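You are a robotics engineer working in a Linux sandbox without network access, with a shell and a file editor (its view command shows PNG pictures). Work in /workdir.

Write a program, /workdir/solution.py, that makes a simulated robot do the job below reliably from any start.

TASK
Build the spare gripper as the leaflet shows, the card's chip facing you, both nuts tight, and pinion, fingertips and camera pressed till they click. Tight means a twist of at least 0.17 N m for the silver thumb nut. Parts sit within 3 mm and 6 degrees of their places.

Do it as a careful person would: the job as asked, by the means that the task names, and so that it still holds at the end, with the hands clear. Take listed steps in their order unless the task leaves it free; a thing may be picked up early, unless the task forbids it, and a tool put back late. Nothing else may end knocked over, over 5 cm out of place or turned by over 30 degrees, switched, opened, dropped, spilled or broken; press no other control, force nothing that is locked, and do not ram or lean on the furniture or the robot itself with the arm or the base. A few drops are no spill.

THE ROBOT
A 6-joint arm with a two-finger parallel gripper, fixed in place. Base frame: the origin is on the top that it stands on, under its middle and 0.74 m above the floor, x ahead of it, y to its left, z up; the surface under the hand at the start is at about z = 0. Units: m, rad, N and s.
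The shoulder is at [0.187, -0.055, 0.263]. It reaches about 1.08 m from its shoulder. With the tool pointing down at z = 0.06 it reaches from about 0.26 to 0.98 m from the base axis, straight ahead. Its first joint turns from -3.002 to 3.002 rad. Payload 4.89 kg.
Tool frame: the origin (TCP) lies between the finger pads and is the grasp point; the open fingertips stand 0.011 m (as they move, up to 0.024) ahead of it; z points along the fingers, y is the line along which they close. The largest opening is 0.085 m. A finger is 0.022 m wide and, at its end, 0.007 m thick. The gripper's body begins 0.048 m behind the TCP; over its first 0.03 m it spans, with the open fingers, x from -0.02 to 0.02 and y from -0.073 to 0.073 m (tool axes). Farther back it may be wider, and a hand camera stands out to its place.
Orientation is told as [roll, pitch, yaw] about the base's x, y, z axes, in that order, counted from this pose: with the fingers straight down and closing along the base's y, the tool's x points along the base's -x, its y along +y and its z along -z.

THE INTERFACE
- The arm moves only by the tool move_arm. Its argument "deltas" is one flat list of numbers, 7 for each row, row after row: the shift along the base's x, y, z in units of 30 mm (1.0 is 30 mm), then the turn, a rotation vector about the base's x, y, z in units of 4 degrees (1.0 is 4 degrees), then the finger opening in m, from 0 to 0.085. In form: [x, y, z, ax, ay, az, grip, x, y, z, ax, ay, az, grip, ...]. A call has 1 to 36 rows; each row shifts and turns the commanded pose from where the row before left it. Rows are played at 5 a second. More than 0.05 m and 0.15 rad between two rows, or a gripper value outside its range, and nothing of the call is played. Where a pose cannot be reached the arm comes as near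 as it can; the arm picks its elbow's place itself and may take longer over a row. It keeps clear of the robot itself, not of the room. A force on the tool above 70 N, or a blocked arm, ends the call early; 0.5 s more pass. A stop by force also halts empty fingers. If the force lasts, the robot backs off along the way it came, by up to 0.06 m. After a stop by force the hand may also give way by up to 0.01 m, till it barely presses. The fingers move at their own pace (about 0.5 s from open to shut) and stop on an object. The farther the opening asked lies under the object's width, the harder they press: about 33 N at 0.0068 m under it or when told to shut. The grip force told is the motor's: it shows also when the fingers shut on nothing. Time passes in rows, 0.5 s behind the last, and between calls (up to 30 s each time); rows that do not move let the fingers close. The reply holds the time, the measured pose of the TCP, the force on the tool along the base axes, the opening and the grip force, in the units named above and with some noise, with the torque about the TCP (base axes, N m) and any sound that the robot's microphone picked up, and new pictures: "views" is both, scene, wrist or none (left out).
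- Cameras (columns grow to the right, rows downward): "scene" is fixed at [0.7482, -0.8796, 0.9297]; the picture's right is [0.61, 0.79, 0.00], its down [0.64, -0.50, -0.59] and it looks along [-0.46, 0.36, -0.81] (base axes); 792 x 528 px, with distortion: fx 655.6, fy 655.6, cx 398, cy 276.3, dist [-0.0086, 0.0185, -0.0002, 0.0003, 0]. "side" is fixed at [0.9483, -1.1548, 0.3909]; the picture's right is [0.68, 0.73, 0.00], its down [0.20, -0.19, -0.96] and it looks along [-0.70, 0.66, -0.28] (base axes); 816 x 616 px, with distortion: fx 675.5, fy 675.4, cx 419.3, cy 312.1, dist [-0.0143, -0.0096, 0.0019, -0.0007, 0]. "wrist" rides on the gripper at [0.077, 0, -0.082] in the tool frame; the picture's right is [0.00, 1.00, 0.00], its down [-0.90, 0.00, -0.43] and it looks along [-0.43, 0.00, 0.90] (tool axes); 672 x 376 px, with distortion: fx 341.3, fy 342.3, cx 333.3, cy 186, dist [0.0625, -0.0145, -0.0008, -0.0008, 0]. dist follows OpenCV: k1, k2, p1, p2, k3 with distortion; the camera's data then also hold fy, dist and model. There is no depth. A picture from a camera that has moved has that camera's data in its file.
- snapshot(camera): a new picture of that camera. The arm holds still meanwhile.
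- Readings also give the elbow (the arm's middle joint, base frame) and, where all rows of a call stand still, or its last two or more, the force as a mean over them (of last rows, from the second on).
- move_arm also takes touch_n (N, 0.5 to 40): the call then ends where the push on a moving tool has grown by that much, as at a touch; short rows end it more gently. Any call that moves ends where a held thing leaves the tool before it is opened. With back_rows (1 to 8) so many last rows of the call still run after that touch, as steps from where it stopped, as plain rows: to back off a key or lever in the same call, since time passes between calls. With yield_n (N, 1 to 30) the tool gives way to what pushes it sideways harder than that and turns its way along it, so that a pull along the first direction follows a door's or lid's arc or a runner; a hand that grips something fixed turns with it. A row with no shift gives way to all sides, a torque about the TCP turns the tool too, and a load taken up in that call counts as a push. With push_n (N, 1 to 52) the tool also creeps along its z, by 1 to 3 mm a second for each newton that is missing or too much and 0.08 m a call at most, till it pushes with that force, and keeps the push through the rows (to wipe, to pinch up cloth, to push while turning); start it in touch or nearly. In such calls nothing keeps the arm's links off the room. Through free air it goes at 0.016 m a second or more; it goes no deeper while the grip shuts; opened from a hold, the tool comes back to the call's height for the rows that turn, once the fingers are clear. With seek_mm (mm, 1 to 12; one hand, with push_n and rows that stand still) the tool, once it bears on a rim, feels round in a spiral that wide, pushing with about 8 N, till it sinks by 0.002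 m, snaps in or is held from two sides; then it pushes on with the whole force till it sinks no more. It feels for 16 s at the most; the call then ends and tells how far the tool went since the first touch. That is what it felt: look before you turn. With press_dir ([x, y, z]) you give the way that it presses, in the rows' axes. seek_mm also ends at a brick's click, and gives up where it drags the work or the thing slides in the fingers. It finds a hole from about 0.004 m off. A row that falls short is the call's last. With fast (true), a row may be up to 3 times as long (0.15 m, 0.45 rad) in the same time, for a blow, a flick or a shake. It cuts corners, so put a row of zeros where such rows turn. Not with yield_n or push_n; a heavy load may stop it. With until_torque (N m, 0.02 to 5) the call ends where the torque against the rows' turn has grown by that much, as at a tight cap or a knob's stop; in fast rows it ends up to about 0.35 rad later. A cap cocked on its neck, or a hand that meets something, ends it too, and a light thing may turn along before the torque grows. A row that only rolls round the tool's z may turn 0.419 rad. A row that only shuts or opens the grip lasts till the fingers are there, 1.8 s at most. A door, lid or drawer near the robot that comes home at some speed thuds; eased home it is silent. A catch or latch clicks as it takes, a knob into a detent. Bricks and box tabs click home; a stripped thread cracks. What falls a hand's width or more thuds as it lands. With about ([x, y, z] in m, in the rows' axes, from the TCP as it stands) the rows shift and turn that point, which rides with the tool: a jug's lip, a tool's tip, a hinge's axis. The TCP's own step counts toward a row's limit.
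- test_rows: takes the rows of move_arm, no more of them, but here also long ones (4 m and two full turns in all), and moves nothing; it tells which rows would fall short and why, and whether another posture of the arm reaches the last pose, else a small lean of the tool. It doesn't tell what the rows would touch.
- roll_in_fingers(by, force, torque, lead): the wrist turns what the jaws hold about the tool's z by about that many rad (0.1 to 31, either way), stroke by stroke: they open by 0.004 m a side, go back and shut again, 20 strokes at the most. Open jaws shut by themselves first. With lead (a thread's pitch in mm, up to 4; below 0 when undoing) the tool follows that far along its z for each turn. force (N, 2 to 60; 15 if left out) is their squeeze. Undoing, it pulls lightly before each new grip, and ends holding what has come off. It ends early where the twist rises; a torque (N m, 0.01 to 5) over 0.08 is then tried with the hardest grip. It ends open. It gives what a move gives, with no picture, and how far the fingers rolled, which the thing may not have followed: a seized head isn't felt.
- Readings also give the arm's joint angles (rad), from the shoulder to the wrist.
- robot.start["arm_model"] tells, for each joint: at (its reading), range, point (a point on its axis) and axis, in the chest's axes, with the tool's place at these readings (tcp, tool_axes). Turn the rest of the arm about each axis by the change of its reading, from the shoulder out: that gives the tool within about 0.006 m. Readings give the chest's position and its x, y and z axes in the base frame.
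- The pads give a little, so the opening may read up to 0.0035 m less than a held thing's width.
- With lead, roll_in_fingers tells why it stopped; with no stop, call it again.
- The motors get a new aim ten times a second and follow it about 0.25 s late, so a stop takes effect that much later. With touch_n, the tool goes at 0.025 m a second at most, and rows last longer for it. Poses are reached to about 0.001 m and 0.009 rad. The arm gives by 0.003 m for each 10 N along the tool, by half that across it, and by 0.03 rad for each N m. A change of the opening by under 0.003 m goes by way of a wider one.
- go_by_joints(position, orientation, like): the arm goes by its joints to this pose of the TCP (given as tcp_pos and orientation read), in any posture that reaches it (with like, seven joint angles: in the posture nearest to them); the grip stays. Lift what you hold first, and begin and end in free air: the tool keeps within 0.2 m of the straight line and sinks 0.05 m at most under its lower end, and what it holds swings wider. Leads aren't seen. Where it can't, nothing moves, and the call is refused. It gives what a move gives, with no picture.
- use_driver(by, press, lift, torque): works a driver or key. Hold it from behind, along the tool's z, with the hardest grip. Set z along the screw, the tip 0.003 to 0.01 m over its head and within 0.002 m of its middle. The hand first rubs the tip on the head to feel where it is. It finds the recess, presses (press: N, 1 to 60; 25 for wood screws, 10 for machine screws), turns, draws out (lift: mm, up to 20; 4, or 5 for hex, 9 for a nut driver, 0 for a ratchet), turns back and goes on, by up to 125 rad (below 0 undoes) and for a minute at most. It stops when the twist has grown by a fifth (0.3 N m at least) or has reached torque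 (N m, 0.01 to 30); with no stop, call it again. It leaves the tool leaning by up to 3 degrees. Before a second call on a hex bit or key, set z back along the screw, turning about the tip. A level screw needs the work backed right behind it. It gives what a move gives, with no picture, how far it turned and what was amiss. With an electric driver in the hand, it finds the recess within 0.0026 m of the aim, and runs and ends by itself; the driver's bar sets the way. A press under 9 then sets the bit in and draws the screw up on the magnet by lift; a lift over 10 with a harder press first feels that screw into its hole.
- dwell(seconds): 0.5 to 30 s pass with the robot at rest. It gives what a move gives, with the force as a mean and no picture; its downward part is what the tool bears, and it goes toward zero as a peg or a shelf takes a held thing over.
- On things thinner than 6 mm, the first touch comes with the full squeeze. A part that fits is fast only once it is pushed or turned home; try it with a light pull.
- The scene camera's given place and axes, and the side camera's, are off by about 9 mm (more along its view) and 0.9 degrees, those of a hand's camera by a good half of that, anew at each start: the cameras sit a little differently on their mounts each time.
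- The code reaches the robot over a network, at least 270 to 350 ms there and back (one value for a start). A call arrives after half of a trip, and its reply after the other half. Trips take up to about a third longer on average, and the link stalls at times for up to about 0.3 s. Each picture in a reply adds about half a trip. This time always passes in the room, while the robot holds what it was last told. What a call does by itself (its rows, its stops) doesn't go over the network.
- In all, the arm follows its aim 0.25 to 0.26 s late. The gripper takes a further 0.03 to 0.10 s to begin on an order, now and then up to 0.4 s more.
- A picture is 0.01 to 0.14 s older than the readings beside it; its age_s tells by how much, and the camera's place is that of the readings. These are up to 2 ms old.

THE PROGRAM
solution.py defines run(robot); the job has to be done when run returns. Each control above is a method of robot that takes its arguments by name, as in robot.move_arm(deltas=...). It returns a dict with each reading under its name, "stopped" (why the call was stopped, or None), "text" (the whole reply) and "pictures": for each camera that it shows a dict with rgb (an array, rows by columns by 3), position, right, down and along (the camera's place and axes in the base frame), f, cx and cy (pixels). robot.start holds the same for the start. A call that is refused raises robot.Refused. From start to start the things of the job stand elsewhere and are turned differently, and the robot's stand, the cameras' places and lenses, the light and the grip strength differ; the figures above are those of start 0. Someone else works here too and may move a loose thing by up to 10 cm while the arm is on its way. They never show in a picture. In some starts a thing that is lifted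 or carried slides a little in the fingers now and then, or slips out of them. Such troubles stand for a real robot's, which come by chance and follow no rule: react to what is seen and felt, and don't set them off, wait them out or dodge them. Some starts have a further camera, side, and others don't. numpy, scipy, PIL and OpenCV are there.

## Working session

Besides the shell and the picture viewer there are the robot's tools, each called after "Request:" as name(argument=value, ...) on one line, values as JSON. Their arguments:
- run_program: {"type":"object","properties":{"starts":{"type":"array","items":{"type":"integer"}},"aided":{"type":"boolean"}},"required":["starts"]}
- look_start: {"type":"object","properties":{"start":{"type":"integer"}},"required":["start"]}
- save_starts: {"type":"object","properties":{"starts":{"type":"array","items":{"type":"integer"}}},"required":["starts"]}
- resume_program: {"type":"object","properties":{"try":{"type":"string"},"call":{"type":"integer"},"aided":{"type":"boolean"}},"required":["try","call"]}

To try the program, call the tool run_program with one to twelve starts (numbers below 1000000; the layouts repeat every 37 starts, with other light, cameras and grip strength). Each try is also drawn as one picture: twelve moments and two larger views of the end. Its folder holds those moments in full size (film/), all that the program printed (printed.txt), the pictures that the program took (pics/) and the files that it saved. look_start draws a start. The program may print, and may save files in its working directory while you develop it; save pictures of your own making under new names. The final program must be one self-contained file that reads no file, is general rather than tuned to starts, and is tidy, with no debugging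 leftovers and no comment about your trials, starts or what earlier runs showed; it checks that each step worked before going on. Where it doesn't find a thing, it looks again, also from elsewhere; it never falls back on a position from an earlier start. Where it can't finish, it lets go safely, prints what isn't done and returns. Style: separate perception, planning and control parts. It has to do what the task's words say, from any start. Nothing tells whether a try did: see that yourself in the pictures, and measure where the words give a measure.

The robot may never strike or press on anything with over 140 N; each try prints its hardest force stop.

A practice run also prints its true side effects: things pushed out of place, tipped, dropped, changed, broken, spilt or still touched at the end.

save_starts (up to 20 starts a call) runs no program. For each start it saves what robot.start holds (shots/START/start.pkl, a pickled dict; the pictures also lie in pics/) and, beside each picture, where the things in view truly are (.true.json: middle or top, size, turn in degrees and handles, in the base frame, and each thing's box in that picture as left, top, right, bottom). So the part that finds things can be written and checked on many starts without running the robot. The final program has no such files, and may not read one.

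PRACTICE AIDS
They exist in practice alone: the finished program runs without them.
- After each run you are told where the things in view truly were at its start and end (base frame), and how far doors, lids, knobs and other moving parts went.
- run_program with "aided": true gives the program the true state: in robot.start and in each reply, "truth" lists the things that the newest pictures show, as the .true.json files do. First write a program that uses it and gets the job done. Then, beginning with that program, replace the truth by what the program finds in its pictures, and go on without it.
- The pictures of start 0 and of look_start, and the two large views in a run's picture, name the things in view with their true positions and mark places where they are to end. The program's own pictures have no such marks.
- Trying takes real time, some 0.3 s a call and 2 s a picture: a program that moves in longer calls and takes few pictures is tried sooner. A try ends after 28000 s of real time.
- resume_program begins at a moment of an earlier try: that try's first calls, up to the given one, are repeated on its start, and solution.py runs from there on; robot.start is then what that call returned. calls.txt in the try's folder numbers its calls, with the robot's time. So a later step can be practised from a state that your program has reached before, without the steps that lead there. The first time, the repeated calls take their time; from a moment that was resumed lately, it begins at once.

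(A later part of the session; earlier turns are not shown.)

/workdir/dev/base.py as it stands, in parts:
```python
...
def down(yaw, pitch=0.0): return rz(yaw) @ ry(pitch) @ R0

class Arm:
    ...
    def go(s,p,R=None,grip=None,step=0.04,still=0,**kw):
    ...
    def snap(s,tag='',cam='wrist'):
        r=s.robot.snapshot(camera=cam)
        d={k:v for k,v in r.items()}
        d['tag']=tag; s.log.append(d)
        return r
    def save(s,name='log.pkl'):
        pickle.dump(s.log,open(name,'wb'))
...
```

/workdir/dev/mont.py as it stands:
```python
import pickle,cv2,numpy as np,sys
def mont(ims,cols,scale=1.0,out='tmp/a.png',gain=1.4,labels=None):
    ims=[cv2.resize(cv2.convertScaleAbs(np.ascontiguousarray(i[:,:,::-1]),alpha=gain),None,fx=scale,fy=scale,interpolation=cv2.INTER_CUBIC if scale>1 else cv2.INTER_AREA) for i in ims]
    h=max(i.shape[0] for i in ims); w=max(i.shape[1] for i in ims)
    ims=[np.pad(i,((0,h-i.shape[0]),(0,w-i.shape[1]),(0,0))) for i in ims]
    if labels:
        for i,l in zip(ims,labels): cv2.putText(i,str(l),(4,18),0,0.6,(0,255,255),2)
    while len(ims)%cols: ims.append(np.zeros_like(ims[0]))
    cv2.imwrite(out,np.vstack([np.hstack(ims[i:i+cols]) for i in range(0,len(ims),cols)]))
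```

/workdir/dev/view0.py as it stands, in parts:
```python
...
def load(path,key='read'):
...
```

```bash
cd /workdir; python3 -c "
import sys; sys.path.insert(0,'dev')
from mont import *
L=pickle.load(open('runs/006_start0/log.pkl','rb'))
I=[0,2,3,4,7,9,10,11,14]
mont([L[i]['pictures']['wrist']['rgb'][130:,180:490] for i in I],3,1.8,labels=[L[i]['tag'] for i in I])
for d in L: print(d['tag'],d['read']['tcp_pos'],d['read']['joint angles'],[(t['name'][:6],t['centre'],t['tilt']) for t in d['truth'] if t['name'] in('brass pinion','gear motor')])
"
```

```text
motor open [0.4005, -0.6237, 0.0358] [-1.26, 0.834, 0.0, 1.497, 2.328, 1.571, 0.309] [('gear m', [0.4, -0.624, 0.019], 0), ('brass ', [0.457, -0.709, 0.005], 0)]
motor closed [0.4005, -0.6238, 0.0361] [-1.26, 0.834, 0.0, 1.497, 2.328, 1.571, 0.309] [('gear m', [0.401, -0.624, 0.019], 0), ('brass ', [0.457, -0.709, 0.005], 0)]
motor held [0.4, -0.6237, 0.1492] [-1.262, 0.67, 0.0, 1.449, 2.115, 1.571, 0.309] [('gear m', [0.4, -0.624, 0.131], 0), ('brass ', [0.457, -0.709, 0.005], 0)]
motor over [0.2698, -0.4905, 0.0852] [-1.421, 0.456, 0.0, 2.059, 2.512, 1.573, 0.148] [('gear m', [0.27, -0.49, 0.068], 0), ('brass ', [0.457, -0.709, 0.005], 0)]
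motor in [0.2702, -0.4904, 0.07] [-1.421, 0.489, 0.0, 2.068, 2.56, 1.571, 0.148] [('gear m', [0.27, -0.49, 0.053], 0), ('brass ', [0.457, -0.709, 0.005], 0)]
motor done [0.2711, -0.4909, 0.1479] [-1.417, 0.33, 0.0, 2.023, 2.358, 1.571, 0.152] [('gear m', [0.27, -0.49, 0.053], 0), ('brass ', [0.457, -0.709, 0.005], 0)]
pinion open [0.4569, -0.7092, 0.0243] [-1.225, 1.052, 0.0, 1.075, 2.126, 1.576, 0.344] [('gear m', [0.27, -0.49, 0.053], 0), ('brass ', [0.457, -0.709, 0.005], 0)]
pinion closed [0.4569, -0.7091, 0.0243] [-1.225, 1.052, 0.0, 1.075, 2.126, 1.576, 0.344] [('gear m', [0.27, -0.49, 0.053], 0), ('brass ', [0.457, -0.709, 0.005], 0)]
pinion held [0.4553, -0.7084, 0.149] [-1.225, 0.901, 0.0, 1.025, 1.923, 1.576, 0.342] [('gear m', [0.27, -0.49, 0.053], 0), ('brass ', [0.455, -0.708, 0.129], 0)]
pinion over [0.2699, -0.4902, 0.103] [-1.421, 0.415, 0.0, 2.054, 2.471, 1.571, 0.155] [('gear m', [0.27, -0.49, 0.053], 0), ('brass ', [0.27, -0.49, 0.083], 0)]
pinion in [0.2699, -0.4915, 0.085] [-1.421, 0.456, 0.0, 2.063, 2.525, 1.571, 0.154] [('gear m', [0.27, -0.49, 0.052], 0), ('brass ', [0.27, -0.49, 0.068], 0)]
pinion done [0.2706, -0.4878, 0.1367] [-1.419, 0.346, 0.0, 2.037, 2.382, 1.571, 0.155] [('gear m', [0.27, -0.49, 0.053], 0), ('brass ', [0.27, -0.491, 0.069], 0)]
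spacer open [0.3985, -0.8066, 0.0291] [-1.328, 1.215, 0.0, 0.721, 1.936, 1.567, 0.237] [('gear m', [0.27, -0.49, 0.053], 0), ('brass ', [0.27, -0.491, 0.069], 0)]
spacer closed [0.3985, -0.8066, 0.0292] [-1.328, 1.215, 0.0, 0.721, 1.936, 1.567, 0.237] [('gear m', [0.27, -0.49, 0.053], 0), ('brass ', [0.27, -0.491, 0.069], 0)]
spacer held [0.3976, -0.8053, 0.1489] [-1.328, 1.091, 0.0, 0.656, 1.745, 1.567, 0.237] [('gear m', [0.27, -0.49, 0.053], 0), ('brass ', [0.27, -0.491, 0.069], 0)]
done [0.2704, -0.5212, 0.1504] [-1.429, 0.379, 0.0, 1.936, 2.314, 1.567, 0.136] [('gear m', [0.27, -0.49, 0.053], 0), ('brass ', [0.27, -0.491, 0.069], 0)]
```

View /workdir/tmp/a.png

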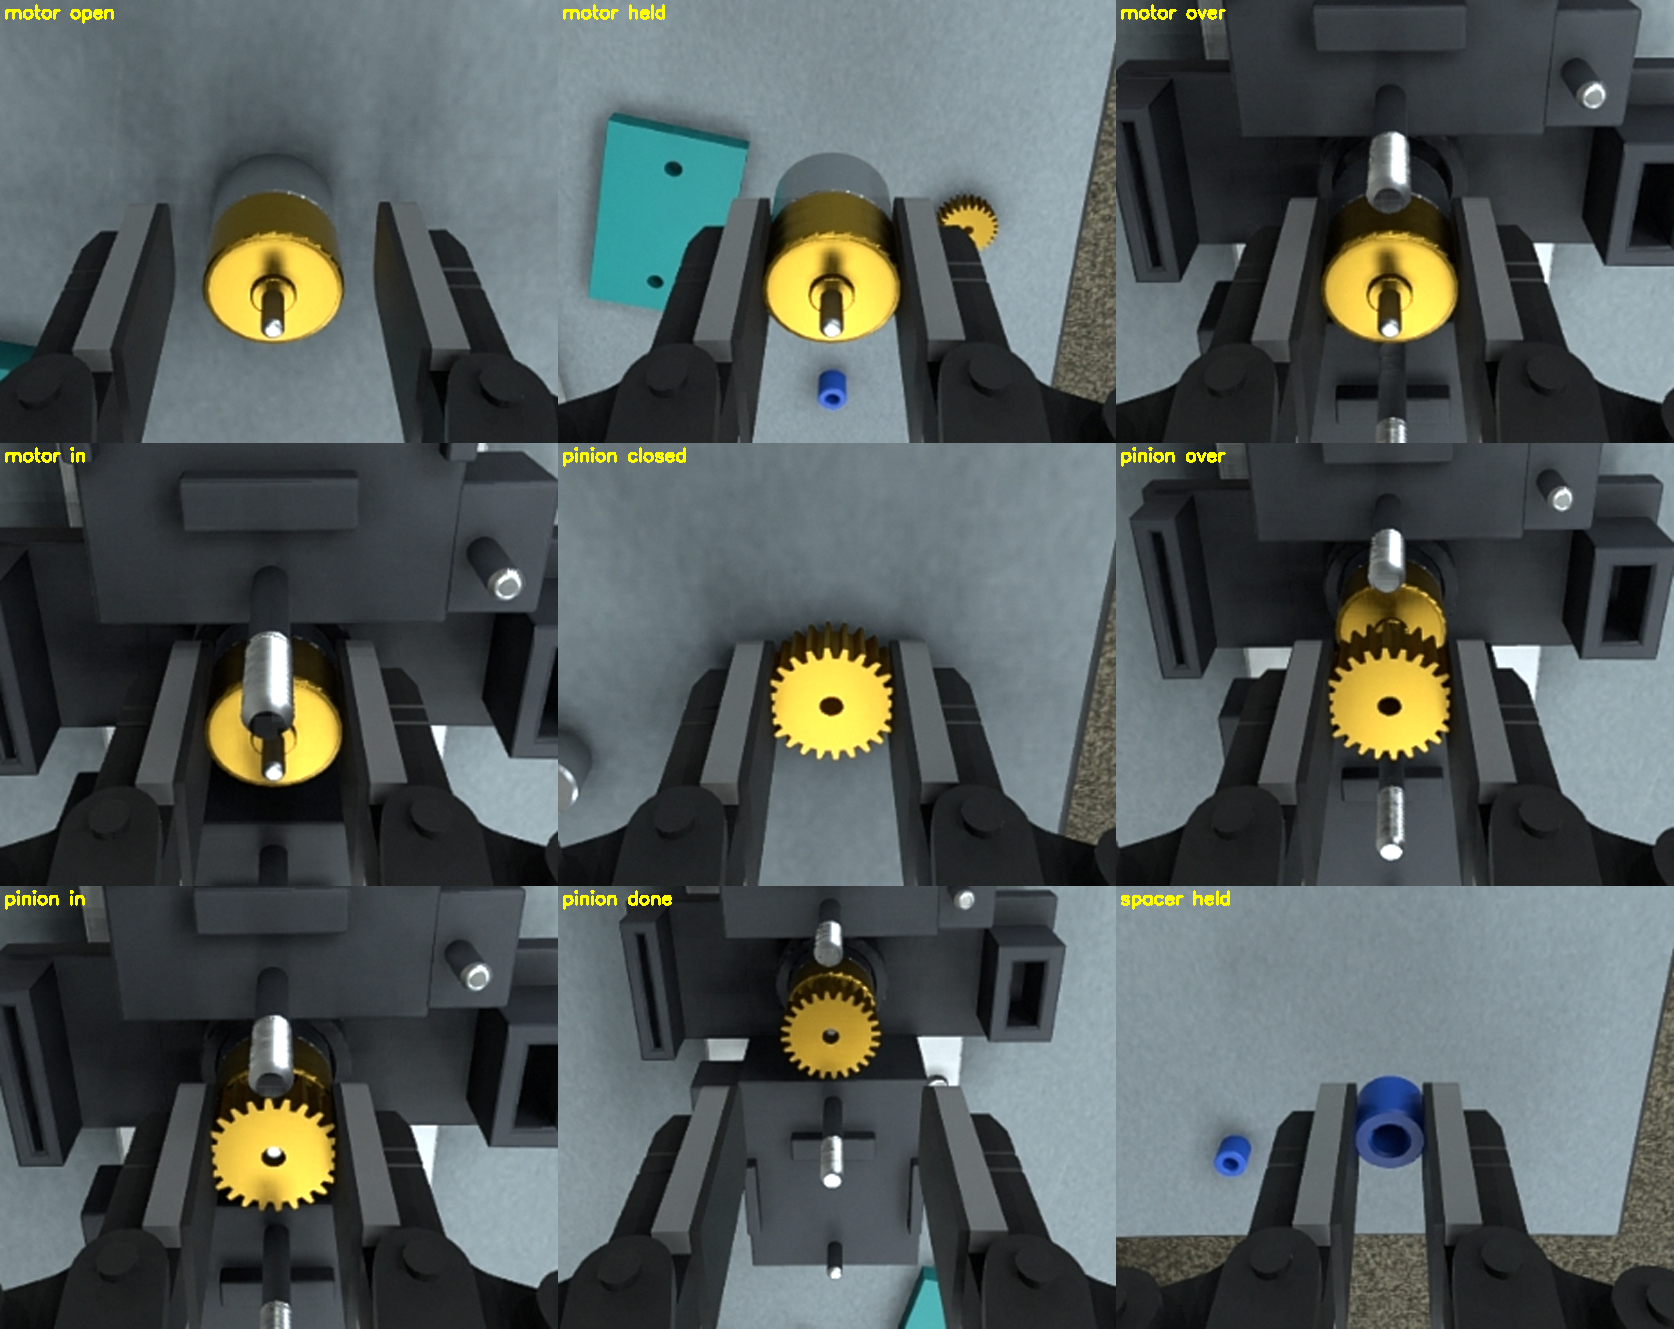

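```bash
cd /workdir; cat > dev/util.py <<'E'
def tools(a,robot):
    def show(tag,r=None):
        r=r or a.r
        ex=[l[:150] for l in r['text'].split('\n') if l.split(':')[0] not in('time','tcp_pos','orientation','force','moment','opening','finger_force','joint angles','elbow','chest position','chest axes','mean force') and not l.startswith('joints allow')]
        print(tag,'t',r['time'],np.round(np.array(r['tcp_pos'])*1000,1),np.round(np.array(r['orientation'])*1000),'F',r.get('mean force',r['force']),'M',r['moment'],'op',r['opening'],r['finger_force'],ex)
    def rel(dp,w=(0,0,0),still=1,n=1,grip=None,**kw):
        if grip is not None: a.grip=grip
        a.r=robot.move_arm(deltas=[float(x) for x in (list(np.array(dp)/0.03/n)+list(np.degrees(w)/4/n)+[a.grip])*n+([0]*6+[a.grip])*still],**kw); return a.r
    def pic(tag): a.snap(tag); a.log[-1]['read']={k:v for k,v in a.r.items() if k not in('pictures','truth')}
    return show,rel,pic
E
cat > dev/ex4.py <<'E'
def run(robot):
    a=Arm(robot); show,rel,pic=tools(a,robot)
    a.go([0.27,-0.49,0.3]); a.go([0.27,-0.49,0.16],down(-np.pi/2),still=3)
    for name,dp,w in [('yaw',[0,0,0],[0,0,0.002]),('x',[0.0004,0,0],[0,0,0]),('y',[0,0.0004,0],[0,0,0]),('z',[0,0,0.0004],[0,0,0]),('rx',[0,0,0],[0.002,0,0])]:
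        print(name); c=0
        for s in [1]*6+[-1]*8+[1,1,-1,1]:
            r=rel(np.array(dp)*s,np.array(w)*s,still=0); c+=s
            print(c,np.round((np.array(r['tcp_pos'])-[0.27,-0.49,0.16])*1000,1),np.round((np.array(r['orientation'])+[0,0,1.5708])*1000),np.round(np.array(r['joint angles'])[[0,1,3,4,5,6]]*1000).astype(int))
E
cat dev/base.py dev/util.py dev/ex4.py > solution.py
```

```text
(no output)
```

Request:
run_program(starts=[0])

```text
start 0: the program ran to its end; ended at 100 s after 92 calls; force stops 0; side effects: none; picture: runs/007_start0/film.png
truly, at the start (base frame, m): gear motor middle [0.4, -0.624, 0.019], turned 101.0 degrees; teal cover plate middle [0.326, -0.708, 0.004], turned 76.0 degrees; blue spacer middle [0.398, -0.806, 0.006], turned 69.0 degrees; steel roller middle [0.398, -0.729, 0.005], turned 72.0 degrees; red end stop middle [0.342, -0.256, 0.007], turned 122.0 degrees; toothed rack middle [0.244, -0.773, 0.016], turned 92.0 degrees; orange finger middle [0.234, -0.367, 0.037], turned 110.0 degrees; blue spacer middle [0.327, -0.914, 0.006], turned 125.0 degrees; steel roller middle [0.213, -0.923, 0.005], turned 83.0 degrees; red end stop middle [0.468, -0.097, 0.007], turned 65.0 degrees; toothed rack middle [0.184, -0.716, 0.016], turned 92.0 degrees; orange finger middle [0.221, -0.27, 0.037], turned 55.0 degrees; green circuit card middle [0.162, -0.387, 0.031], turned 94.0 degrees; camera bracket middle [0.156, -0.312, 0.045], turned 94.0 degrees; brass pinion middle [0.457, -0.709, 0.005], turned 104.0 degrees; rubber fingertip middle [0.405, -0.306, 0.012], turned 91.0 degrees
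truly, at the end (base frame, m): gear motor middle [0.4, -0.624, 0.019], turned 101.0 degrees; teal cover plate middle [0.326, -0.708, 0.004], turned 76.0 degrees; blue spacer middle [0.398, -0.806, 0.006], turned 69.0 degrees; steel roller middle [0.398, -0.729, 0.005], turned 72.0 degrees; red end stop middle [0.342, -0.256, 0.007], turned 122.0 degrees; toothed rack middle [0.244, -0.773, 0.016], turned 92.0 degrees; orange finger middle [0.234, -0.367, 0.037], turned 110.0 degrees; blue spacer middle [0.327, -0.914, 0.006], turned 125.0 degrees; steel roller middle [0.213, -0.923, 0.005], turned 83.0 degrees; red end stop middle [0.468, -0.097, 0.007], turned 65.0 degrees; toothed rack middle [0.184, -0.716, 0.016], turned 92.0 degrees; orange finger middle [0.221, -0.27, 0.037], turned 55.0 degrees; green circuit card middle [0.162, -0.387, 0.031], turned 94.0 degrees; camera bracket middle [0.156, -0.312, 0.045], turned 94.0 degrees; brass pinion middle [0.457, -0.709, 0.005], turned 104.0 degrees; rubber fingertip middle [0.405, -0.306, 0.012], turned 91.0 degrees
 2314  1567   154]
2 [0.1 0.  0.3] [ 4.  3. -5.] [-1422   307  2009  2314  1567   155]
3 [ 0.8 -0.6  1. ] [ 2.  3. -5.] [-1421   307  2005  2311  1567   155]
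4 [ 0.7 -0.7  1. ] [ 4.  3. -5.] [-1421   307  2005  2311  1567   155]
5 [-0.2  0.2  1.9] [ 4.  3. -5.] [-1422   304  2007  2309  1567   154]
6 [-0.8 -0.5  1.9] [ 4.  3. -5.] [-1422   304  2005  2307  1567   154]
5 [-0.8 -0.5  1.9] [ 4.  3. -5.] [-1422   304  2007  2307  1567   154]
4 [ 0.2 -0.9  0.8] [ 2.  3. -5.] [-1421   307  2007  2311  1567   155]
3 [ 0.2 -0.9  0.9] [ 4.  3. -5.] [-1421   307  2007  2311  1567   155]
2 [ 0.2 -0.9  0.9] [ 4.  3. -5.] [-1421   307  2007  2311  1567   155]
1 [ 0.2 -0.9 -0.1] [ 4.  3. -5.] [-1421   309  2007  2313  1567   155]
0 [ 0.2 -0.9  0. ] [ 4.  3. -5.] [-1421   309  2007  2313  1567   155]
-1 [ 0.3 -0.9 -1.2] [ 2.  3. -5.] [-1421   311  2009  2316  1567   155]
-2 [ 0.3 -0.9 -1. ] [ 4.  3. -5.] [-1421   311  2009  2316  1567   155]
-1 [ 0.3 -0.9 -1. ] [ 4.  3. -5.] [-1421   311  2009  2316  1567   155]
0 [ 0.1 -0.7  0.1] [ 4.  3. -5.] [-1421   309  2007  2313  1567   155]
-1 [ 0.1 -0.7  0. ] [ 4.  3. -5.] [-1421   309  2007  2313  1567   155]
0 [ 0.1 -0.7  0. ] [ 4.  3. -5.] [-1421   309  2007  2313  1567   155]
rx
1 [ 0.1 -0.7  0. ] [ 4.  3. -5.] [-1421   309  2007  2313  1567   155]
2 [ 0.1 -0.7  0. ] [ 4.  3. -5.] [-1421   309  2007  2313  1567   155]
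3 [ 0.1 -0.7  0. ] [ 4.  3. -5.] [-1421   309  2007  2313  1567   155]
4 [ 0.1 -0.7  0. ] [ 4.  3. -5.] [-1421   309  2007  2313  1567   155]
5 [ 0.2 -0.6 -0.1] [-5.  9.  4.] [-1419   311  2002  2304  1574   148]
6 [ 0.2 -0.7  0. ] [-3.  9.  4.] [-1419   311  2002  2304  1574   148]
5 [ 0.2 -0.7  0. ] [-3.  9.  4.] [-1419   311  2002  2304  1574   148]
4 [ 0.2 -0.8  0. ] [-3.  9.  4.] [-1419   311  2002  2304  1574   148]
3 [ 0.2 -0.7 -1.3] [-3.  9.  4.] [-1419   312  2002  2306  1574   148]
2 [ 0.1 -0.7  0.1] [4. 1. 4.] [-1421   309  2007  2314  1567   147]
1 [ 0.1 -0.6 -0.1] [4. 3. 4.] [-1421   309  2007  2314  1567   147]
0 [ 0.1 -0.6 -0.1] [4. 3. 4.] [-1421   309  2007  2314  1567   147]
-1 [ 0.1 -0.6 -0.1] [4. 3. 4.] [-1421   309  2007  2314  1567   147]
-2 [ 0.2 -0.5 -0.1] [-4. -3.  4.] [-1417   307  2011  2321  1574   148]
-1 [ 0.2 -0.5 -0.1] [-4. -3.  4.] [-1419   307  2011  2323  1574   148]
0 [ 0.2 -0.5 -0.1] [-4. -3.  4.] [-1419   307  2011  2323  1574   148]
-1 [ 0.2 -0.5 -0.1] [-4. -3.  4.] [-1419   307  2011  2323  1574   148]
0 [ 0.2 -0.5 -0.1] [-4. -3.  4.] [-1419   307  2011  2323  1574   148]
```

```bash
cd /workdir; head -80 $(ls -d runs/* | tail -1)/printed.txt
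```

```text
yaw
1 [ 0.4 -0.3  0.4] [4. 3. 4.] [-1421   307  2009  2313  1567   147]
2 [ 0.4 -0.3  0.4] [4. 3. 4.] [-1421   307  2009  2313  1567   147]
3 [ 0.4 -0.2 -0.8] [2. 3. 4.] [-1421   309  2009  2314  1567   147]
4 [0.1 0.  0.6] [4. 3. 4.] [-1421   307  2009  2313  1567   147]
5 [ 0.   0.2 -1.1] [ 2.  3. 12.] [-1421   309  2009  2314  1567   138]
6 [ 0.   0.1 -0.9] [ 3.  3. 12.] [-1421   309  2009  2316  1567   138]
5 [ 0.   0.1 -0.9] [ 3.  3. 12.] [-1421   309  2009  2316  1567   138]
4 [ 0.   0.1 -0.9] [ 3.  3. 12.] [-1421   309  2009  2316  1567   138]
3 [ 0.   0.1 -0.9] [4. 4. 4.] [-1421   309  2009  2316  1567   147]
2 [ 0.   0.1 -0.9] [4. 4. 4.] [-1421   309  2009  2316  1567   147]
1 [ 0.   0.1 -0.9] [4. 4. 4.] [-1421   309  2009  2316  1567   147]
0 [-0.3  0.3 -0.3] [4. 4. 4.] [-1422   307  2011  2314  1567   145]
-1 [-0.2  0.3 -0.2] [4. 4. 4.] [-1422   307  2011  2314  1567   145]
-2 [-0.3  0.3 -0.2] [ 4.  3. -5.] [-1422   307  2011  2314  1567   154]
-1 [-0.3  0.3 -0.2] [ 4.  3. -5.] [-1422   307  2011  2314  1567   154]
0 [-0.2  0.3 -0.2] [ 4.  3. -5.] [-1422   307  2011  2314  1567   154]
-1 [ 0.2 -0.2 -0.2] [ 4.  3. -5.] [-1421   307  2009  2314  1567   155]
0 [ 0.2 -0.2 -0.2] [ 4.  3. -5.] [-1421   307  2009  2314  1567   155]
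x
1 [ 0.2 -0.2 -0.2] [ 4.  3. -5.] [-1421   307  2009  2314  1567   155]
2 [ 1.  -0.6 -0.3] [ 2.  3. -5.] [-1419   309  2007  2313  1567   157]
3 [ 1.6  0.1 -0.4] [ 2.  3. -5.] [-1419   309  2007  2314  1567   157]
4 [ 1.5  0.1 -0.4] [ 4.  3. -5.] [-1419   309  2007  2314  1567   157]
5 [ 2.2  0.6 -0.4] [ 2.  3. -5.] [-1417   307  2009  2314  1567   159]
6 [ 3.1  0.2 -0.6] [ 4.  3. -5.] [-1415   309  2007  2314  1567   161]
5 [ 3.1  0.2 -0.6] [ 4.  3. -5.] [-1415   309  2007  2314  1567   161]
4 [ 1.5  0.  -0.4] [ 4.  3. -5.] [-1419   309  2007  2314  1567   157]
3 [ 1.6  0.  -0.4] [ 4.  3. -5.] [-1419   309  2007  2314  1567   157]
2 [ 0.2 -0.1 -0.5] [ 4.  3. -5.] [-1421   309  2009  2314  1567   155]
1 [ 0.3 -0.1 -0.5] [ 4.  3. -5.] [-1421   309  2009  2314  1567   155]
0 [ 0.3 -0.2  0.8] [ 4.  3. -5.] [-1421   305  2009  2313  1567   155]
-1 [ 0.3 -0.2  0.7] [ 4.  3. -5.] [-1421   307  2009  2313  1567   155]
-2 [-0.5 -1.   0.5] [ 4.  3. -5.] [-1422   307  2007  2311  1567   154]
-1 [-0.4 -1.   0. ] [ 4.  3. -5.] [-1422   309  2007  2314  1567   154]
0 [ 1.  -1.1 -0.1] [ 2.  3. -5.] [-1421   309  2005  2313  1567   155]
-1 [-0.3 -0.6  0. ] [ 4.  3. -5.] [-1422   307  2009  2314  1567   154]
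0 [-0.6 -1.1 -0.1] [ 4.  3. -5.] [-1422   309  2007  2313  1567   154]
y
1 [ 0.1 -0.3  0. ] [ 2.  3. -5.] [-1421   307  2009  2314  1567   155]
2 [0.8 0.9 0.1] [ 4.  3. -5.] [-1419   305  2011  2314  1567   157]
3 [0.8 0.9 0.1] [ 4.  3. -5.] [-1421   307  2011  2314  1567   155]
4 [ 0.1  1.  -0.6] [ 4.  3. -5.] [-1421   307  2012  2316  1567   155]
5 [ 0.1  1.1 -0.5] [ 4.  3. -5.] [-1421   307  2012  2316  1567   155]
6 [ 0.1  1.1 -0.5] [ 4.  3. -5.] [-1421   307  2012  2316  1567   155]
5 [ 0.1  1.1 -0.5] [ 4.  3. -5.] [-1421   307  2012  2316  1567   155]
4 [ 0.1  1.1 -0.6] [ 4.  3. -5.] [-1421   307  2012  2316  1567   155]
3 [0.2 0.9 0.2] [ 4.  3. -5.] [-1421   304  2012  2314  1567   155]
2 [0.2 1.  0.1] [ 4.  3. -5.] [-1421   305  2012  2314  1567   155]
1 [-0.4  0.4  0.4] [ 4.  3. -5.] [-1422   305  2011  2314  1567   154]
0 [-0.2  0.5  0.4] [ 4.  3. -5.] [-1421   305  2011  2314  1567   155]
-1 [0.7 0.1 0.1] [ 2.  3. -5.] [-1421   307  2009  2313  1567   155]
-2 [ 0.  -0.8  0. ] [ 4.  3. -5.] [-1422   309  2007  2313  1567   154]
-1 [ 0.1 -0.8  0. ] [ 4.  3. -5.] [-1422   309  2007  2313  1567   154]
0 [ 0.1 -0.8  0. ] [ 4.  3. -5.] [-1422   309  2007  2313  1567   154]
-1 [ 0.1 -0.8  0. ] [ 4.  3. -5.] [-1422   309  2007  2313  1567   154]
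0 [0.1 0.4 0.6] [ 4.  2. -5.] [-1421   305  2011  2314  1567   154]
z
1 [0.1 0.  0.3] [ 4.  3. -5.] [-1422   307  2009  2314  1567   154]
2 [0.1 0.  0.3] [ 4.  3. -5.] [-1422   307  2009  2314  1567   155]
3 [ 0.8 -0.6  1. ] [ 2.  3. -5.] [-1421   307  2005  2311  1567   155]
4 [ 0.7 -0.7  1. ] [ 4.  3. -5.] [-1421   307  2005  2311  1567   155]
5 [-0.2  0.2  1.9] [ 4.  3. -5.] [-1422   304  2007  2309  1567   154]
6 [-0.8 -0.5  1.9] [ 4.  3. -5.] [-1422   304  2005  2307  1567   154]
5 [-0.8 -0.5  1.9] [ 4.  3. -5.] [-1422   304  2007  2307  1567   154]
4 [ 0.2 -0.9  0.8] [ 2.  3. -5.] [-1421   307  2007  2311  1567   155]
3 [ 0.2 -0.9  0.9] [ 4.  3. -5.] [-1421   307  2007  2311  1567   155]
2 [ 0.2 -0.9  0.9] [ 4.  3. -5.] [-1421   307  2007  2311  1567   155]
1 [ 0.2 -0.9 -0.1] [ 4.  3. -5.] [-1421   309  2007  2313  1567   155]
0 [ 0.2 -0.9  0. ] [ 4.  3. -5.] [-1421   309  2007  2313  1567   155]
-1 [ 0.3 -0.9 -1.2] [ 2.  3. -5.] [-1421   311  2009  2316  1567   155]
-2 [ 0.3 -0.9 -1. ] [ 4.  3. -5.] [-1421   311  2009  2316  1567   155]
-1 [ 0.3 -0.9 -1. ] [ 4.  3. -5.] [-1421   311  2009  2316  1567   155]
0 [ 0.1 -0.7  0.1] [ 4.  3. -5.] [-1421   309  2007  2313  1567   155]
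-1 [ 0.1 -0.7  0. ] [ 4.  3. -5.] [-1421   309  2007  2313  1567   155]
0 [ 0.1 -0.7  0. ] [ 4.  3. -5.] [-1421   309  2007  2313  1567   155]
rx
1 [ 0.1 -0.7  0. ] [ 4.  3. -5.] [-1421   309  2007  2313  1567   155]
2 [ 0.1 -0.7  0. ] [ 4.  3. -5.] [-1421   309  2007  2313  1567   155]
3 [ 0.1 -0.7  0. ] [ 4.  3. -5.] [-1421   309  2007  2313  1567   155]
```

```bash
cd /workdir; sed -n 44,58p runs/006_start0/calls.txt; cat > dev/ex5.py <<'E'
def run(robot):
    a=Arm(robot); a.grip=0.0; show,rel,pic=tools(a,robot)
    def tr(): 
        r=a.snap('x'); print('    ',[(t['name'][:6],t['centre'],t['tilt']) for t in r['truth'] if t['name'] in('brass pinion','gear motor')])
    show('start')
    rel([0,0,-0.009],n=3); show('down')
    for i in range(10):
        rel([0,0,-0.001],still=2); show('step')
    tr()
    for i in range(5):
        rel([0,0,0.001],still=2); show('back')
    rel([0,0,0],still=8,push_n=15); show('push'); tr()
    rel([0,0,0],still=2); show('still')
    rel([0,0,0],still=2); show('still')
    for i in range(3):
        rel([0,0,0.001],still=2); show('back')
    rel([0,0,0],grip=0.032,still=2); show('open'); tr()
    rel([0,0,0.02],still=2); show('up'); tr()
E
cat dev/base.py dev/util.py dev/ex5.py > solution.py
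```

```text
44 58.5 s move_arm
45 59.7 s move_arm
46 60.9 s move_arm
47 62.1 s move_arm
48 63.4 s move_arm
49 63.7 s snapshot
50 66.5 s move_arm
51 68.7 s move_arm
52 69.1 s snapshot
53 71.5 s move_arm
54 72.7 s move_arm
55 73.1 s snapshot
56 75.9 s move_arm
57 77.3 s move_arm
58 78.6 s move_arm
```

Request:
resume_program(try="runs/006_start0", call=48, aided=true)

```text
start 0: the program ran to its end; ended at 100 s after 28 calls; force stops 0; side effects: none; picture: runs/008_start0/film.png
truly, at the start (base frame, m): gear motor middle [0.4, -0.624, 0.019], turned 101.0 degrees; teal cover plate middle [0.326, -0.708, 0.004], turned 76.0 degrees; blue spacer middle [0.398, -0.806, 0.006], turned 69.0 degrees; steel roller middle [0.398, -0.729, 0.005], turned 72.0 degrees; red end stop middle [0.342, -0.256, 0.007], turned 122.0 degrees; toothed rack middle [0.244, -0.773, 0.016], turned 92.0 degrees; orange finger middle [0.234, -0.367, 0.037], turned 110.0 degrees; blue spacer middle [0.327, -0.914, 0.006], turned 125.0 degrees; steel roller middle [0.213, -0.923, 0.005], turned 83.0 degrees; red end stop middle [0.468, -0.097, 0.007], turned 65.0 degrees; toothed rack middle [0.184, -0.716, 0.016], turned 92.0 degrees; orange finger middle [0.221, -0.27, 0.037], turned 55.0 degrees; green circuit card middle [0.162, -0.387, 0.031], turned 94.0 degrees; camera bracket middle [0.156, -0.312, 0.045], turned 94.0 degrees; brass pinion middle [0.457, -0.709, 0.005], turned 104.0 degrees; rubber fingertip middle [0.405, -0.306, 0.012], turned 91.0 degrees
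truly, at the end (base frame, m): gear motor middle [0.27, -0.49, 0.053], turned 100.0 degrees; teal cover plate middle [0.326, -0.708, 0.004], turned 76.0 degrees; blue spacer middle [0.398, -0.806, 0.006], turned 69.0 degrees; steel roller middle [0.398, -0.729, 0.005], turned 72.0 degrees; red end stop middle [0.342, -0.256, 0.007], turned 122.0 degrees; toothed rack middle [0.244, -0.773, 0.016], turned 92.0 degrees; orange finger middle [0.234, -0.367, 0.037], turned 110.0 degrees; blue spacer middle [0.327, -0.914, 0.006], turned 125.0 degrees; steel roller middle [0.213, -0.923, 0.005], turned 83.0 degrees; red end stop middle [0.468, -0.097, 0.007], turned 65.0 degrees; toothed rack middle [0.184, -0.716, 0.016], turned 92.0 degrees; orange finger middle [0.221, -0.27, 0.037], turned 55.0 degrees; green circuit card middle [0.162, -0.387, 0.031], turned 94.0 degrees; camera bracket middle [0.156, -0.312, 0.045], turned 94.0 degrees; brass pinion middle [0.27, -0.49, 0.068], turned 104.0 degrees; rubber fingertip middle [0.405, -0.306, 0.012], turned 91.0 degrees
23 32.9 ['heard: snap']
step t 71.5 [ 270.1 -489.7   87.9] [   -3.    -4. -1573.] F [0.1, -0.04, 1.33] M [0.08, 0.02, 0.0] op 0.0223 32.9 []
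step t 73.0 [ 270.  -489.9   87.9] [   -3.    -2. -1573.] F [-0.25, 0.86, 5.17] M [-0.02, 0.01, 0.0] op 0.0223 32.7 []
step t 74.4 [ 270.  -490.    87.9] [   -3.    -4. -1573.] F [-0.08, 0.88, 5.44] M [0.04, 0.03, -0.04] op 0.0223 32.7 []
step t 75.9 [ 270.  -490.1   87.9] [   -3.    -2. -1573.] F [-0.38, 1.81, 8.0] M [0.05, 0.01, -0.04] op 0.0223 33.1 []
step t 77.3 [ 270.1 -490.1   87.9] [   -3.    -4. -1573.] F [-0.29, 2.33, 10.59] M [0.07, 0.03, -0.03] op 0.0223 32.8 []
     [('gear m', [0.27, -0.491, 0.053], 0), ('brass ', [0.27, -0.491, 0.068], 0)]
back t 79.2 [ 270.1 -490.1   87.9] [   -3.    -4. -1573.] F [0.02, 1.81, 8.32] M [0.06, 0.03, 0.01] op 0.0223 33.3 []
back t 80.6 [ 270.1 -490.1   87.9] [   -3.    -4. -1573.] F [-0.02, 0.78, 5.67] M [0.01, 0.03, 0.01] op 0.0223 32.6 []
back t 82.0 [ 270.1 -490.1   87.9] [   -3.    -4. -1573.] F [0.0, 0.42, 3.03] M [0.04, 0.01, 0.01] op 0.0223 33.2 []
back t 83.5 [ 270.1 -490.    88. ] [   -3.    -4. -1573.] F [0.17, -0.02, 0.53] M [0.02, 0.02, -0.03] op 0.0223 32.5 []
back t 85.0 [ 270.  -490.    88.5] [   -3.    -4. -1573.] F [0.16, -0.11, -0.92] M [0.01, -0.02, -0.01] op 0.0223 32.4 []
push t 87.7 [ 270.1 -490.2   87.2] [    0.    -4. -1574.] F [-1.07, 2.87, 13.61] M [0.01, 0.03, -0.02] op 0.0223 32.9 []
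     [('gear m', [0.27, -0.491, 0.053], 0), ('brass ', [0.27, -0.491, 0.068], 0)]
still t 89.6 [ 270.1 -490.2   87.2] [    0.    -4. -1574.] F [-1.86, 3.15, 14.82] M [0.03, 0.03, 0.01] op 0.0223 32.3 []
still t 91.0 [ 270.1 -490.2   87.2] [    0.    -4. -1574.] F [-1.65, 3.05, 14.88] M [0.0, 0.05, -0.01] op 0.0223 33.0 []
back t 92.4 [ 270.2 -490.    87.2] [    2.    -5. -1574.] F [-0.29, 1.84, 11.83] M [0.01, 0.03, -0.01] op 0.0223 32.6 []
back t 93.8 [ 270.  -490.1   87.2] [    3.    -3. -1573.] F [0.99, 1.45, 10.7] M [-0.01, -0.04, 0.03] op 0.0223 32.9 []
back t 95.2 [ 270.  -490.    87.2] [    2.    -5. -1573.] F [0.14, -0.97, 7.38] M [-0.09, 0.01, 0.01] op 0.0223 32.2 []
open t 97.3 [ 270.1 -489.9   87.2] [    2.    -5. -1573.] F [0.03, -0.06, -0.02] M [0.01, -0.01, 0.01] op 0.0321 0.1 []
     [('gear m', [0.27, -0.49, 0.053], 0), ('brass ', [0.27, -0.49, 0.068], 0)]
up t 99.3 [ 271.  -490.3  102.7] [    2.    -5. -1573.] F [0.19, 0.22, 0.13] M [0.01, -0.01, 0.01] op 0.0321 0.1 []
     [('gear m', [0.27, -0.49, 0.053], 0), ('brass ', [0.27, -0.49, 0.068], 0)]
```

```bash
cd /workdir; cat $(ls -d runs/* | tail -1)/printed.txt | head -20
```

```text
start t 61.4 [ 269.7 -490.4  102.3] [   -3.    -4. -1573.] F [0.5, 0.6, -0.2] M [-0.02, 0.02, -0.04] op 0.0223 33.4 []
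down t 63.0 [ 270.2 -490.7   93.8] [   -3.    -4. -1573.] F [-0.6, 0.0, -0.6] M [-0.03, -0.03, 0.02] op 0.0223 32.9 []
step t 64.5 [ 269.6 -490.1   92.6] [   -3.    -4. -1573.] F [0.0, 0.11, -0.68] M [0.01, -0.01, 0.02] op 0.0223 32.5 []
step t 65.9 [ 269.6 -489.8   91.4] [   -3.    -4. -1573.] F [0.41, -0.19, -0.39] M [0.02, -0.01, 0.02] op 0.0223 33.0 []
step t 67.3 [ 269.6 -490.    90.3] [   -3.    -4. -1573.] F [0.06, -0.04, -0.44] M [0.0, 0.01, -0.02] op 0.0223 33.3 []
step t 68.7 [ 270.  -489.    89.1] [   -3.    -4. -1573.] F [0.04, -0.32, -0.08] M [0.01, 0.01, -0.01] op 0.0223 32.1 []
step t 70.2 [ 270.1 -489.6   88.4] [   -3.    -4. -1573.] F [-0.11, 0.17, -0.62] M [-0.01, -0.03, 0.01] op 0.0223 32.9 ['heard: snap']
step t 71.5 [ 270.1 -489.7   87.9] [   -3.    -4. -1573.] F [0.1, -0.04, 1.33] M [0.08, 0.02, 0.0] op 0.0223 32.9 []
step t 73.0 [ 270.  -489.9   87.9] [   -3.    -2. -1573.] F [-0.25, 0.86, 5.17] M [-0.02, 0.01, 0.0] op 0.0223 32.7 []
step t 74.4 [ 270.  -490.    87.9] [   -3.    -4. -1573.] F [-0.08, 0.88, 5.44] M [0.04, 0.03, -0.04] op 0.0223 32.7 []
step t 75.9 [ 270.  -490.1   87.9] [   -3.    -2. -1573.] F [-0.38, 1.81, 8.0] M [0.05, 0.01, -0.04] op 0.0223 33.1 []
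step t 77.3 [ 270.1 -490.1   87.9] [   -3.    -4. -1573.] F [-0.29, 2.33, 10.59] M [0.07, 0.03, -0.03] op 0.0223 32.8 []
     [('gear m', [0.27, -0.491, 0.053], 0), ('brass ', [0.27, -0.491, 0.068], 0)]
back t 79.2 [ 270.1 -490.1   87.9] [   -3.    -4. -1573.] F [0.02, 1.81, 8.32] M [0.06, 0.03, 0.01] op 0.0223 33.3 []
back t 80.6 [ 270.1 -490.1   87.9] [   -3.    -4. -1573.] F [-0.02, 0.78, 5.67] M [0.01, 0.03, 0.01] op 0.0223 32.6 []
back t 82.0 [ 270.1 -490.1   87.9] [   -3.    -4. -1573.] F [0.0, 0.42, 3.03] M [0.04, 0.01, 0.01] op 0.0223 33.2 []
back t 83.5 [ 270.1 -490.    88. ] [   -3.    -4. -1573.] F [0.17, -0.02, 0.53] M [0.02, 0.02, -0.03] op 0.0223 32.5 []
back t 85.0 [ 270.  -490.    88.5] [   -3.    -4. -1573.] F [0.16, -0.11, -0.92] M [0.01, -0.02, -0.01] op 0.0223 32.4 []
push t 87.7 [ 270.1 -490.2   87.2] [    0.    -4. -1574.] F [-1.07, 2.87, 13.61] M [0.01, 0.03, -0.02] op 0.0223 32.9 []
     [('gear m', [0.27, -0.491, 0.053], 0), ('brass ', [0.27, -0.491, 0.068], 0)]
```

```bash
cd /workdir
python3 -c "
import pickle,numpy as np
for s in range(0,40,3):
    c=pickle.load(open(f'shots/{s}/start.pkl','rb'))['pictures']['scene']
    print(s,np.round(c['position']-c['along']*c['position'][2]/c['along'][2],3))
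"
cat > dev/ex6.py <<'E'
def run(robot):
    a=Arm(robot); show,rel,pic=tools(a,robot)
    R=down(0,np.radians(25.5))
    a.go([0.42,-0.3,0.32]); 
    for x,y in [(0.40,-0.16),(0.40,-0.38),(0.40,-0.60),(0.40,-0.82),(0.20,-0.78),(0.20,-0.52),(0.20,-0.27)]:
        a.go(np.array([x,y,0.33])-R@[0.077,0,-0.081],R,still=1,step=0.048); 
        if 'short' in a.r['text']: show('short')
        pic('survey')
    a.save()
E
cat dev/base.py dev/util.py dev/ex6.py > solution.py
```

```text
0 [ 0.215 -0.464  0.   ]
3 [ 0.34  -0.588  0.   ]
6 [ 0.298 -0.389  0.   ]
9 [ 0.393 -0.468  0.   ]
12 [ 0.305 -0.585  0.   ]
15 [ 0.333 -0.44   0.   ]
18 [ 0.392 -0.446  0.   ]
21 [ 0.379 -0.498  0.   ]
24 [ 0.345 -0.412  0.   ]
27 [ 0.343 -0.508  0.   ]
30 [ 0.313 -0.529  0.   ]
33 [ 0.4   -0.485  0.   ]
36 [ 0.347 -0.522  0.   ]
39 [ 0.402 -0.565  0.   ]
```

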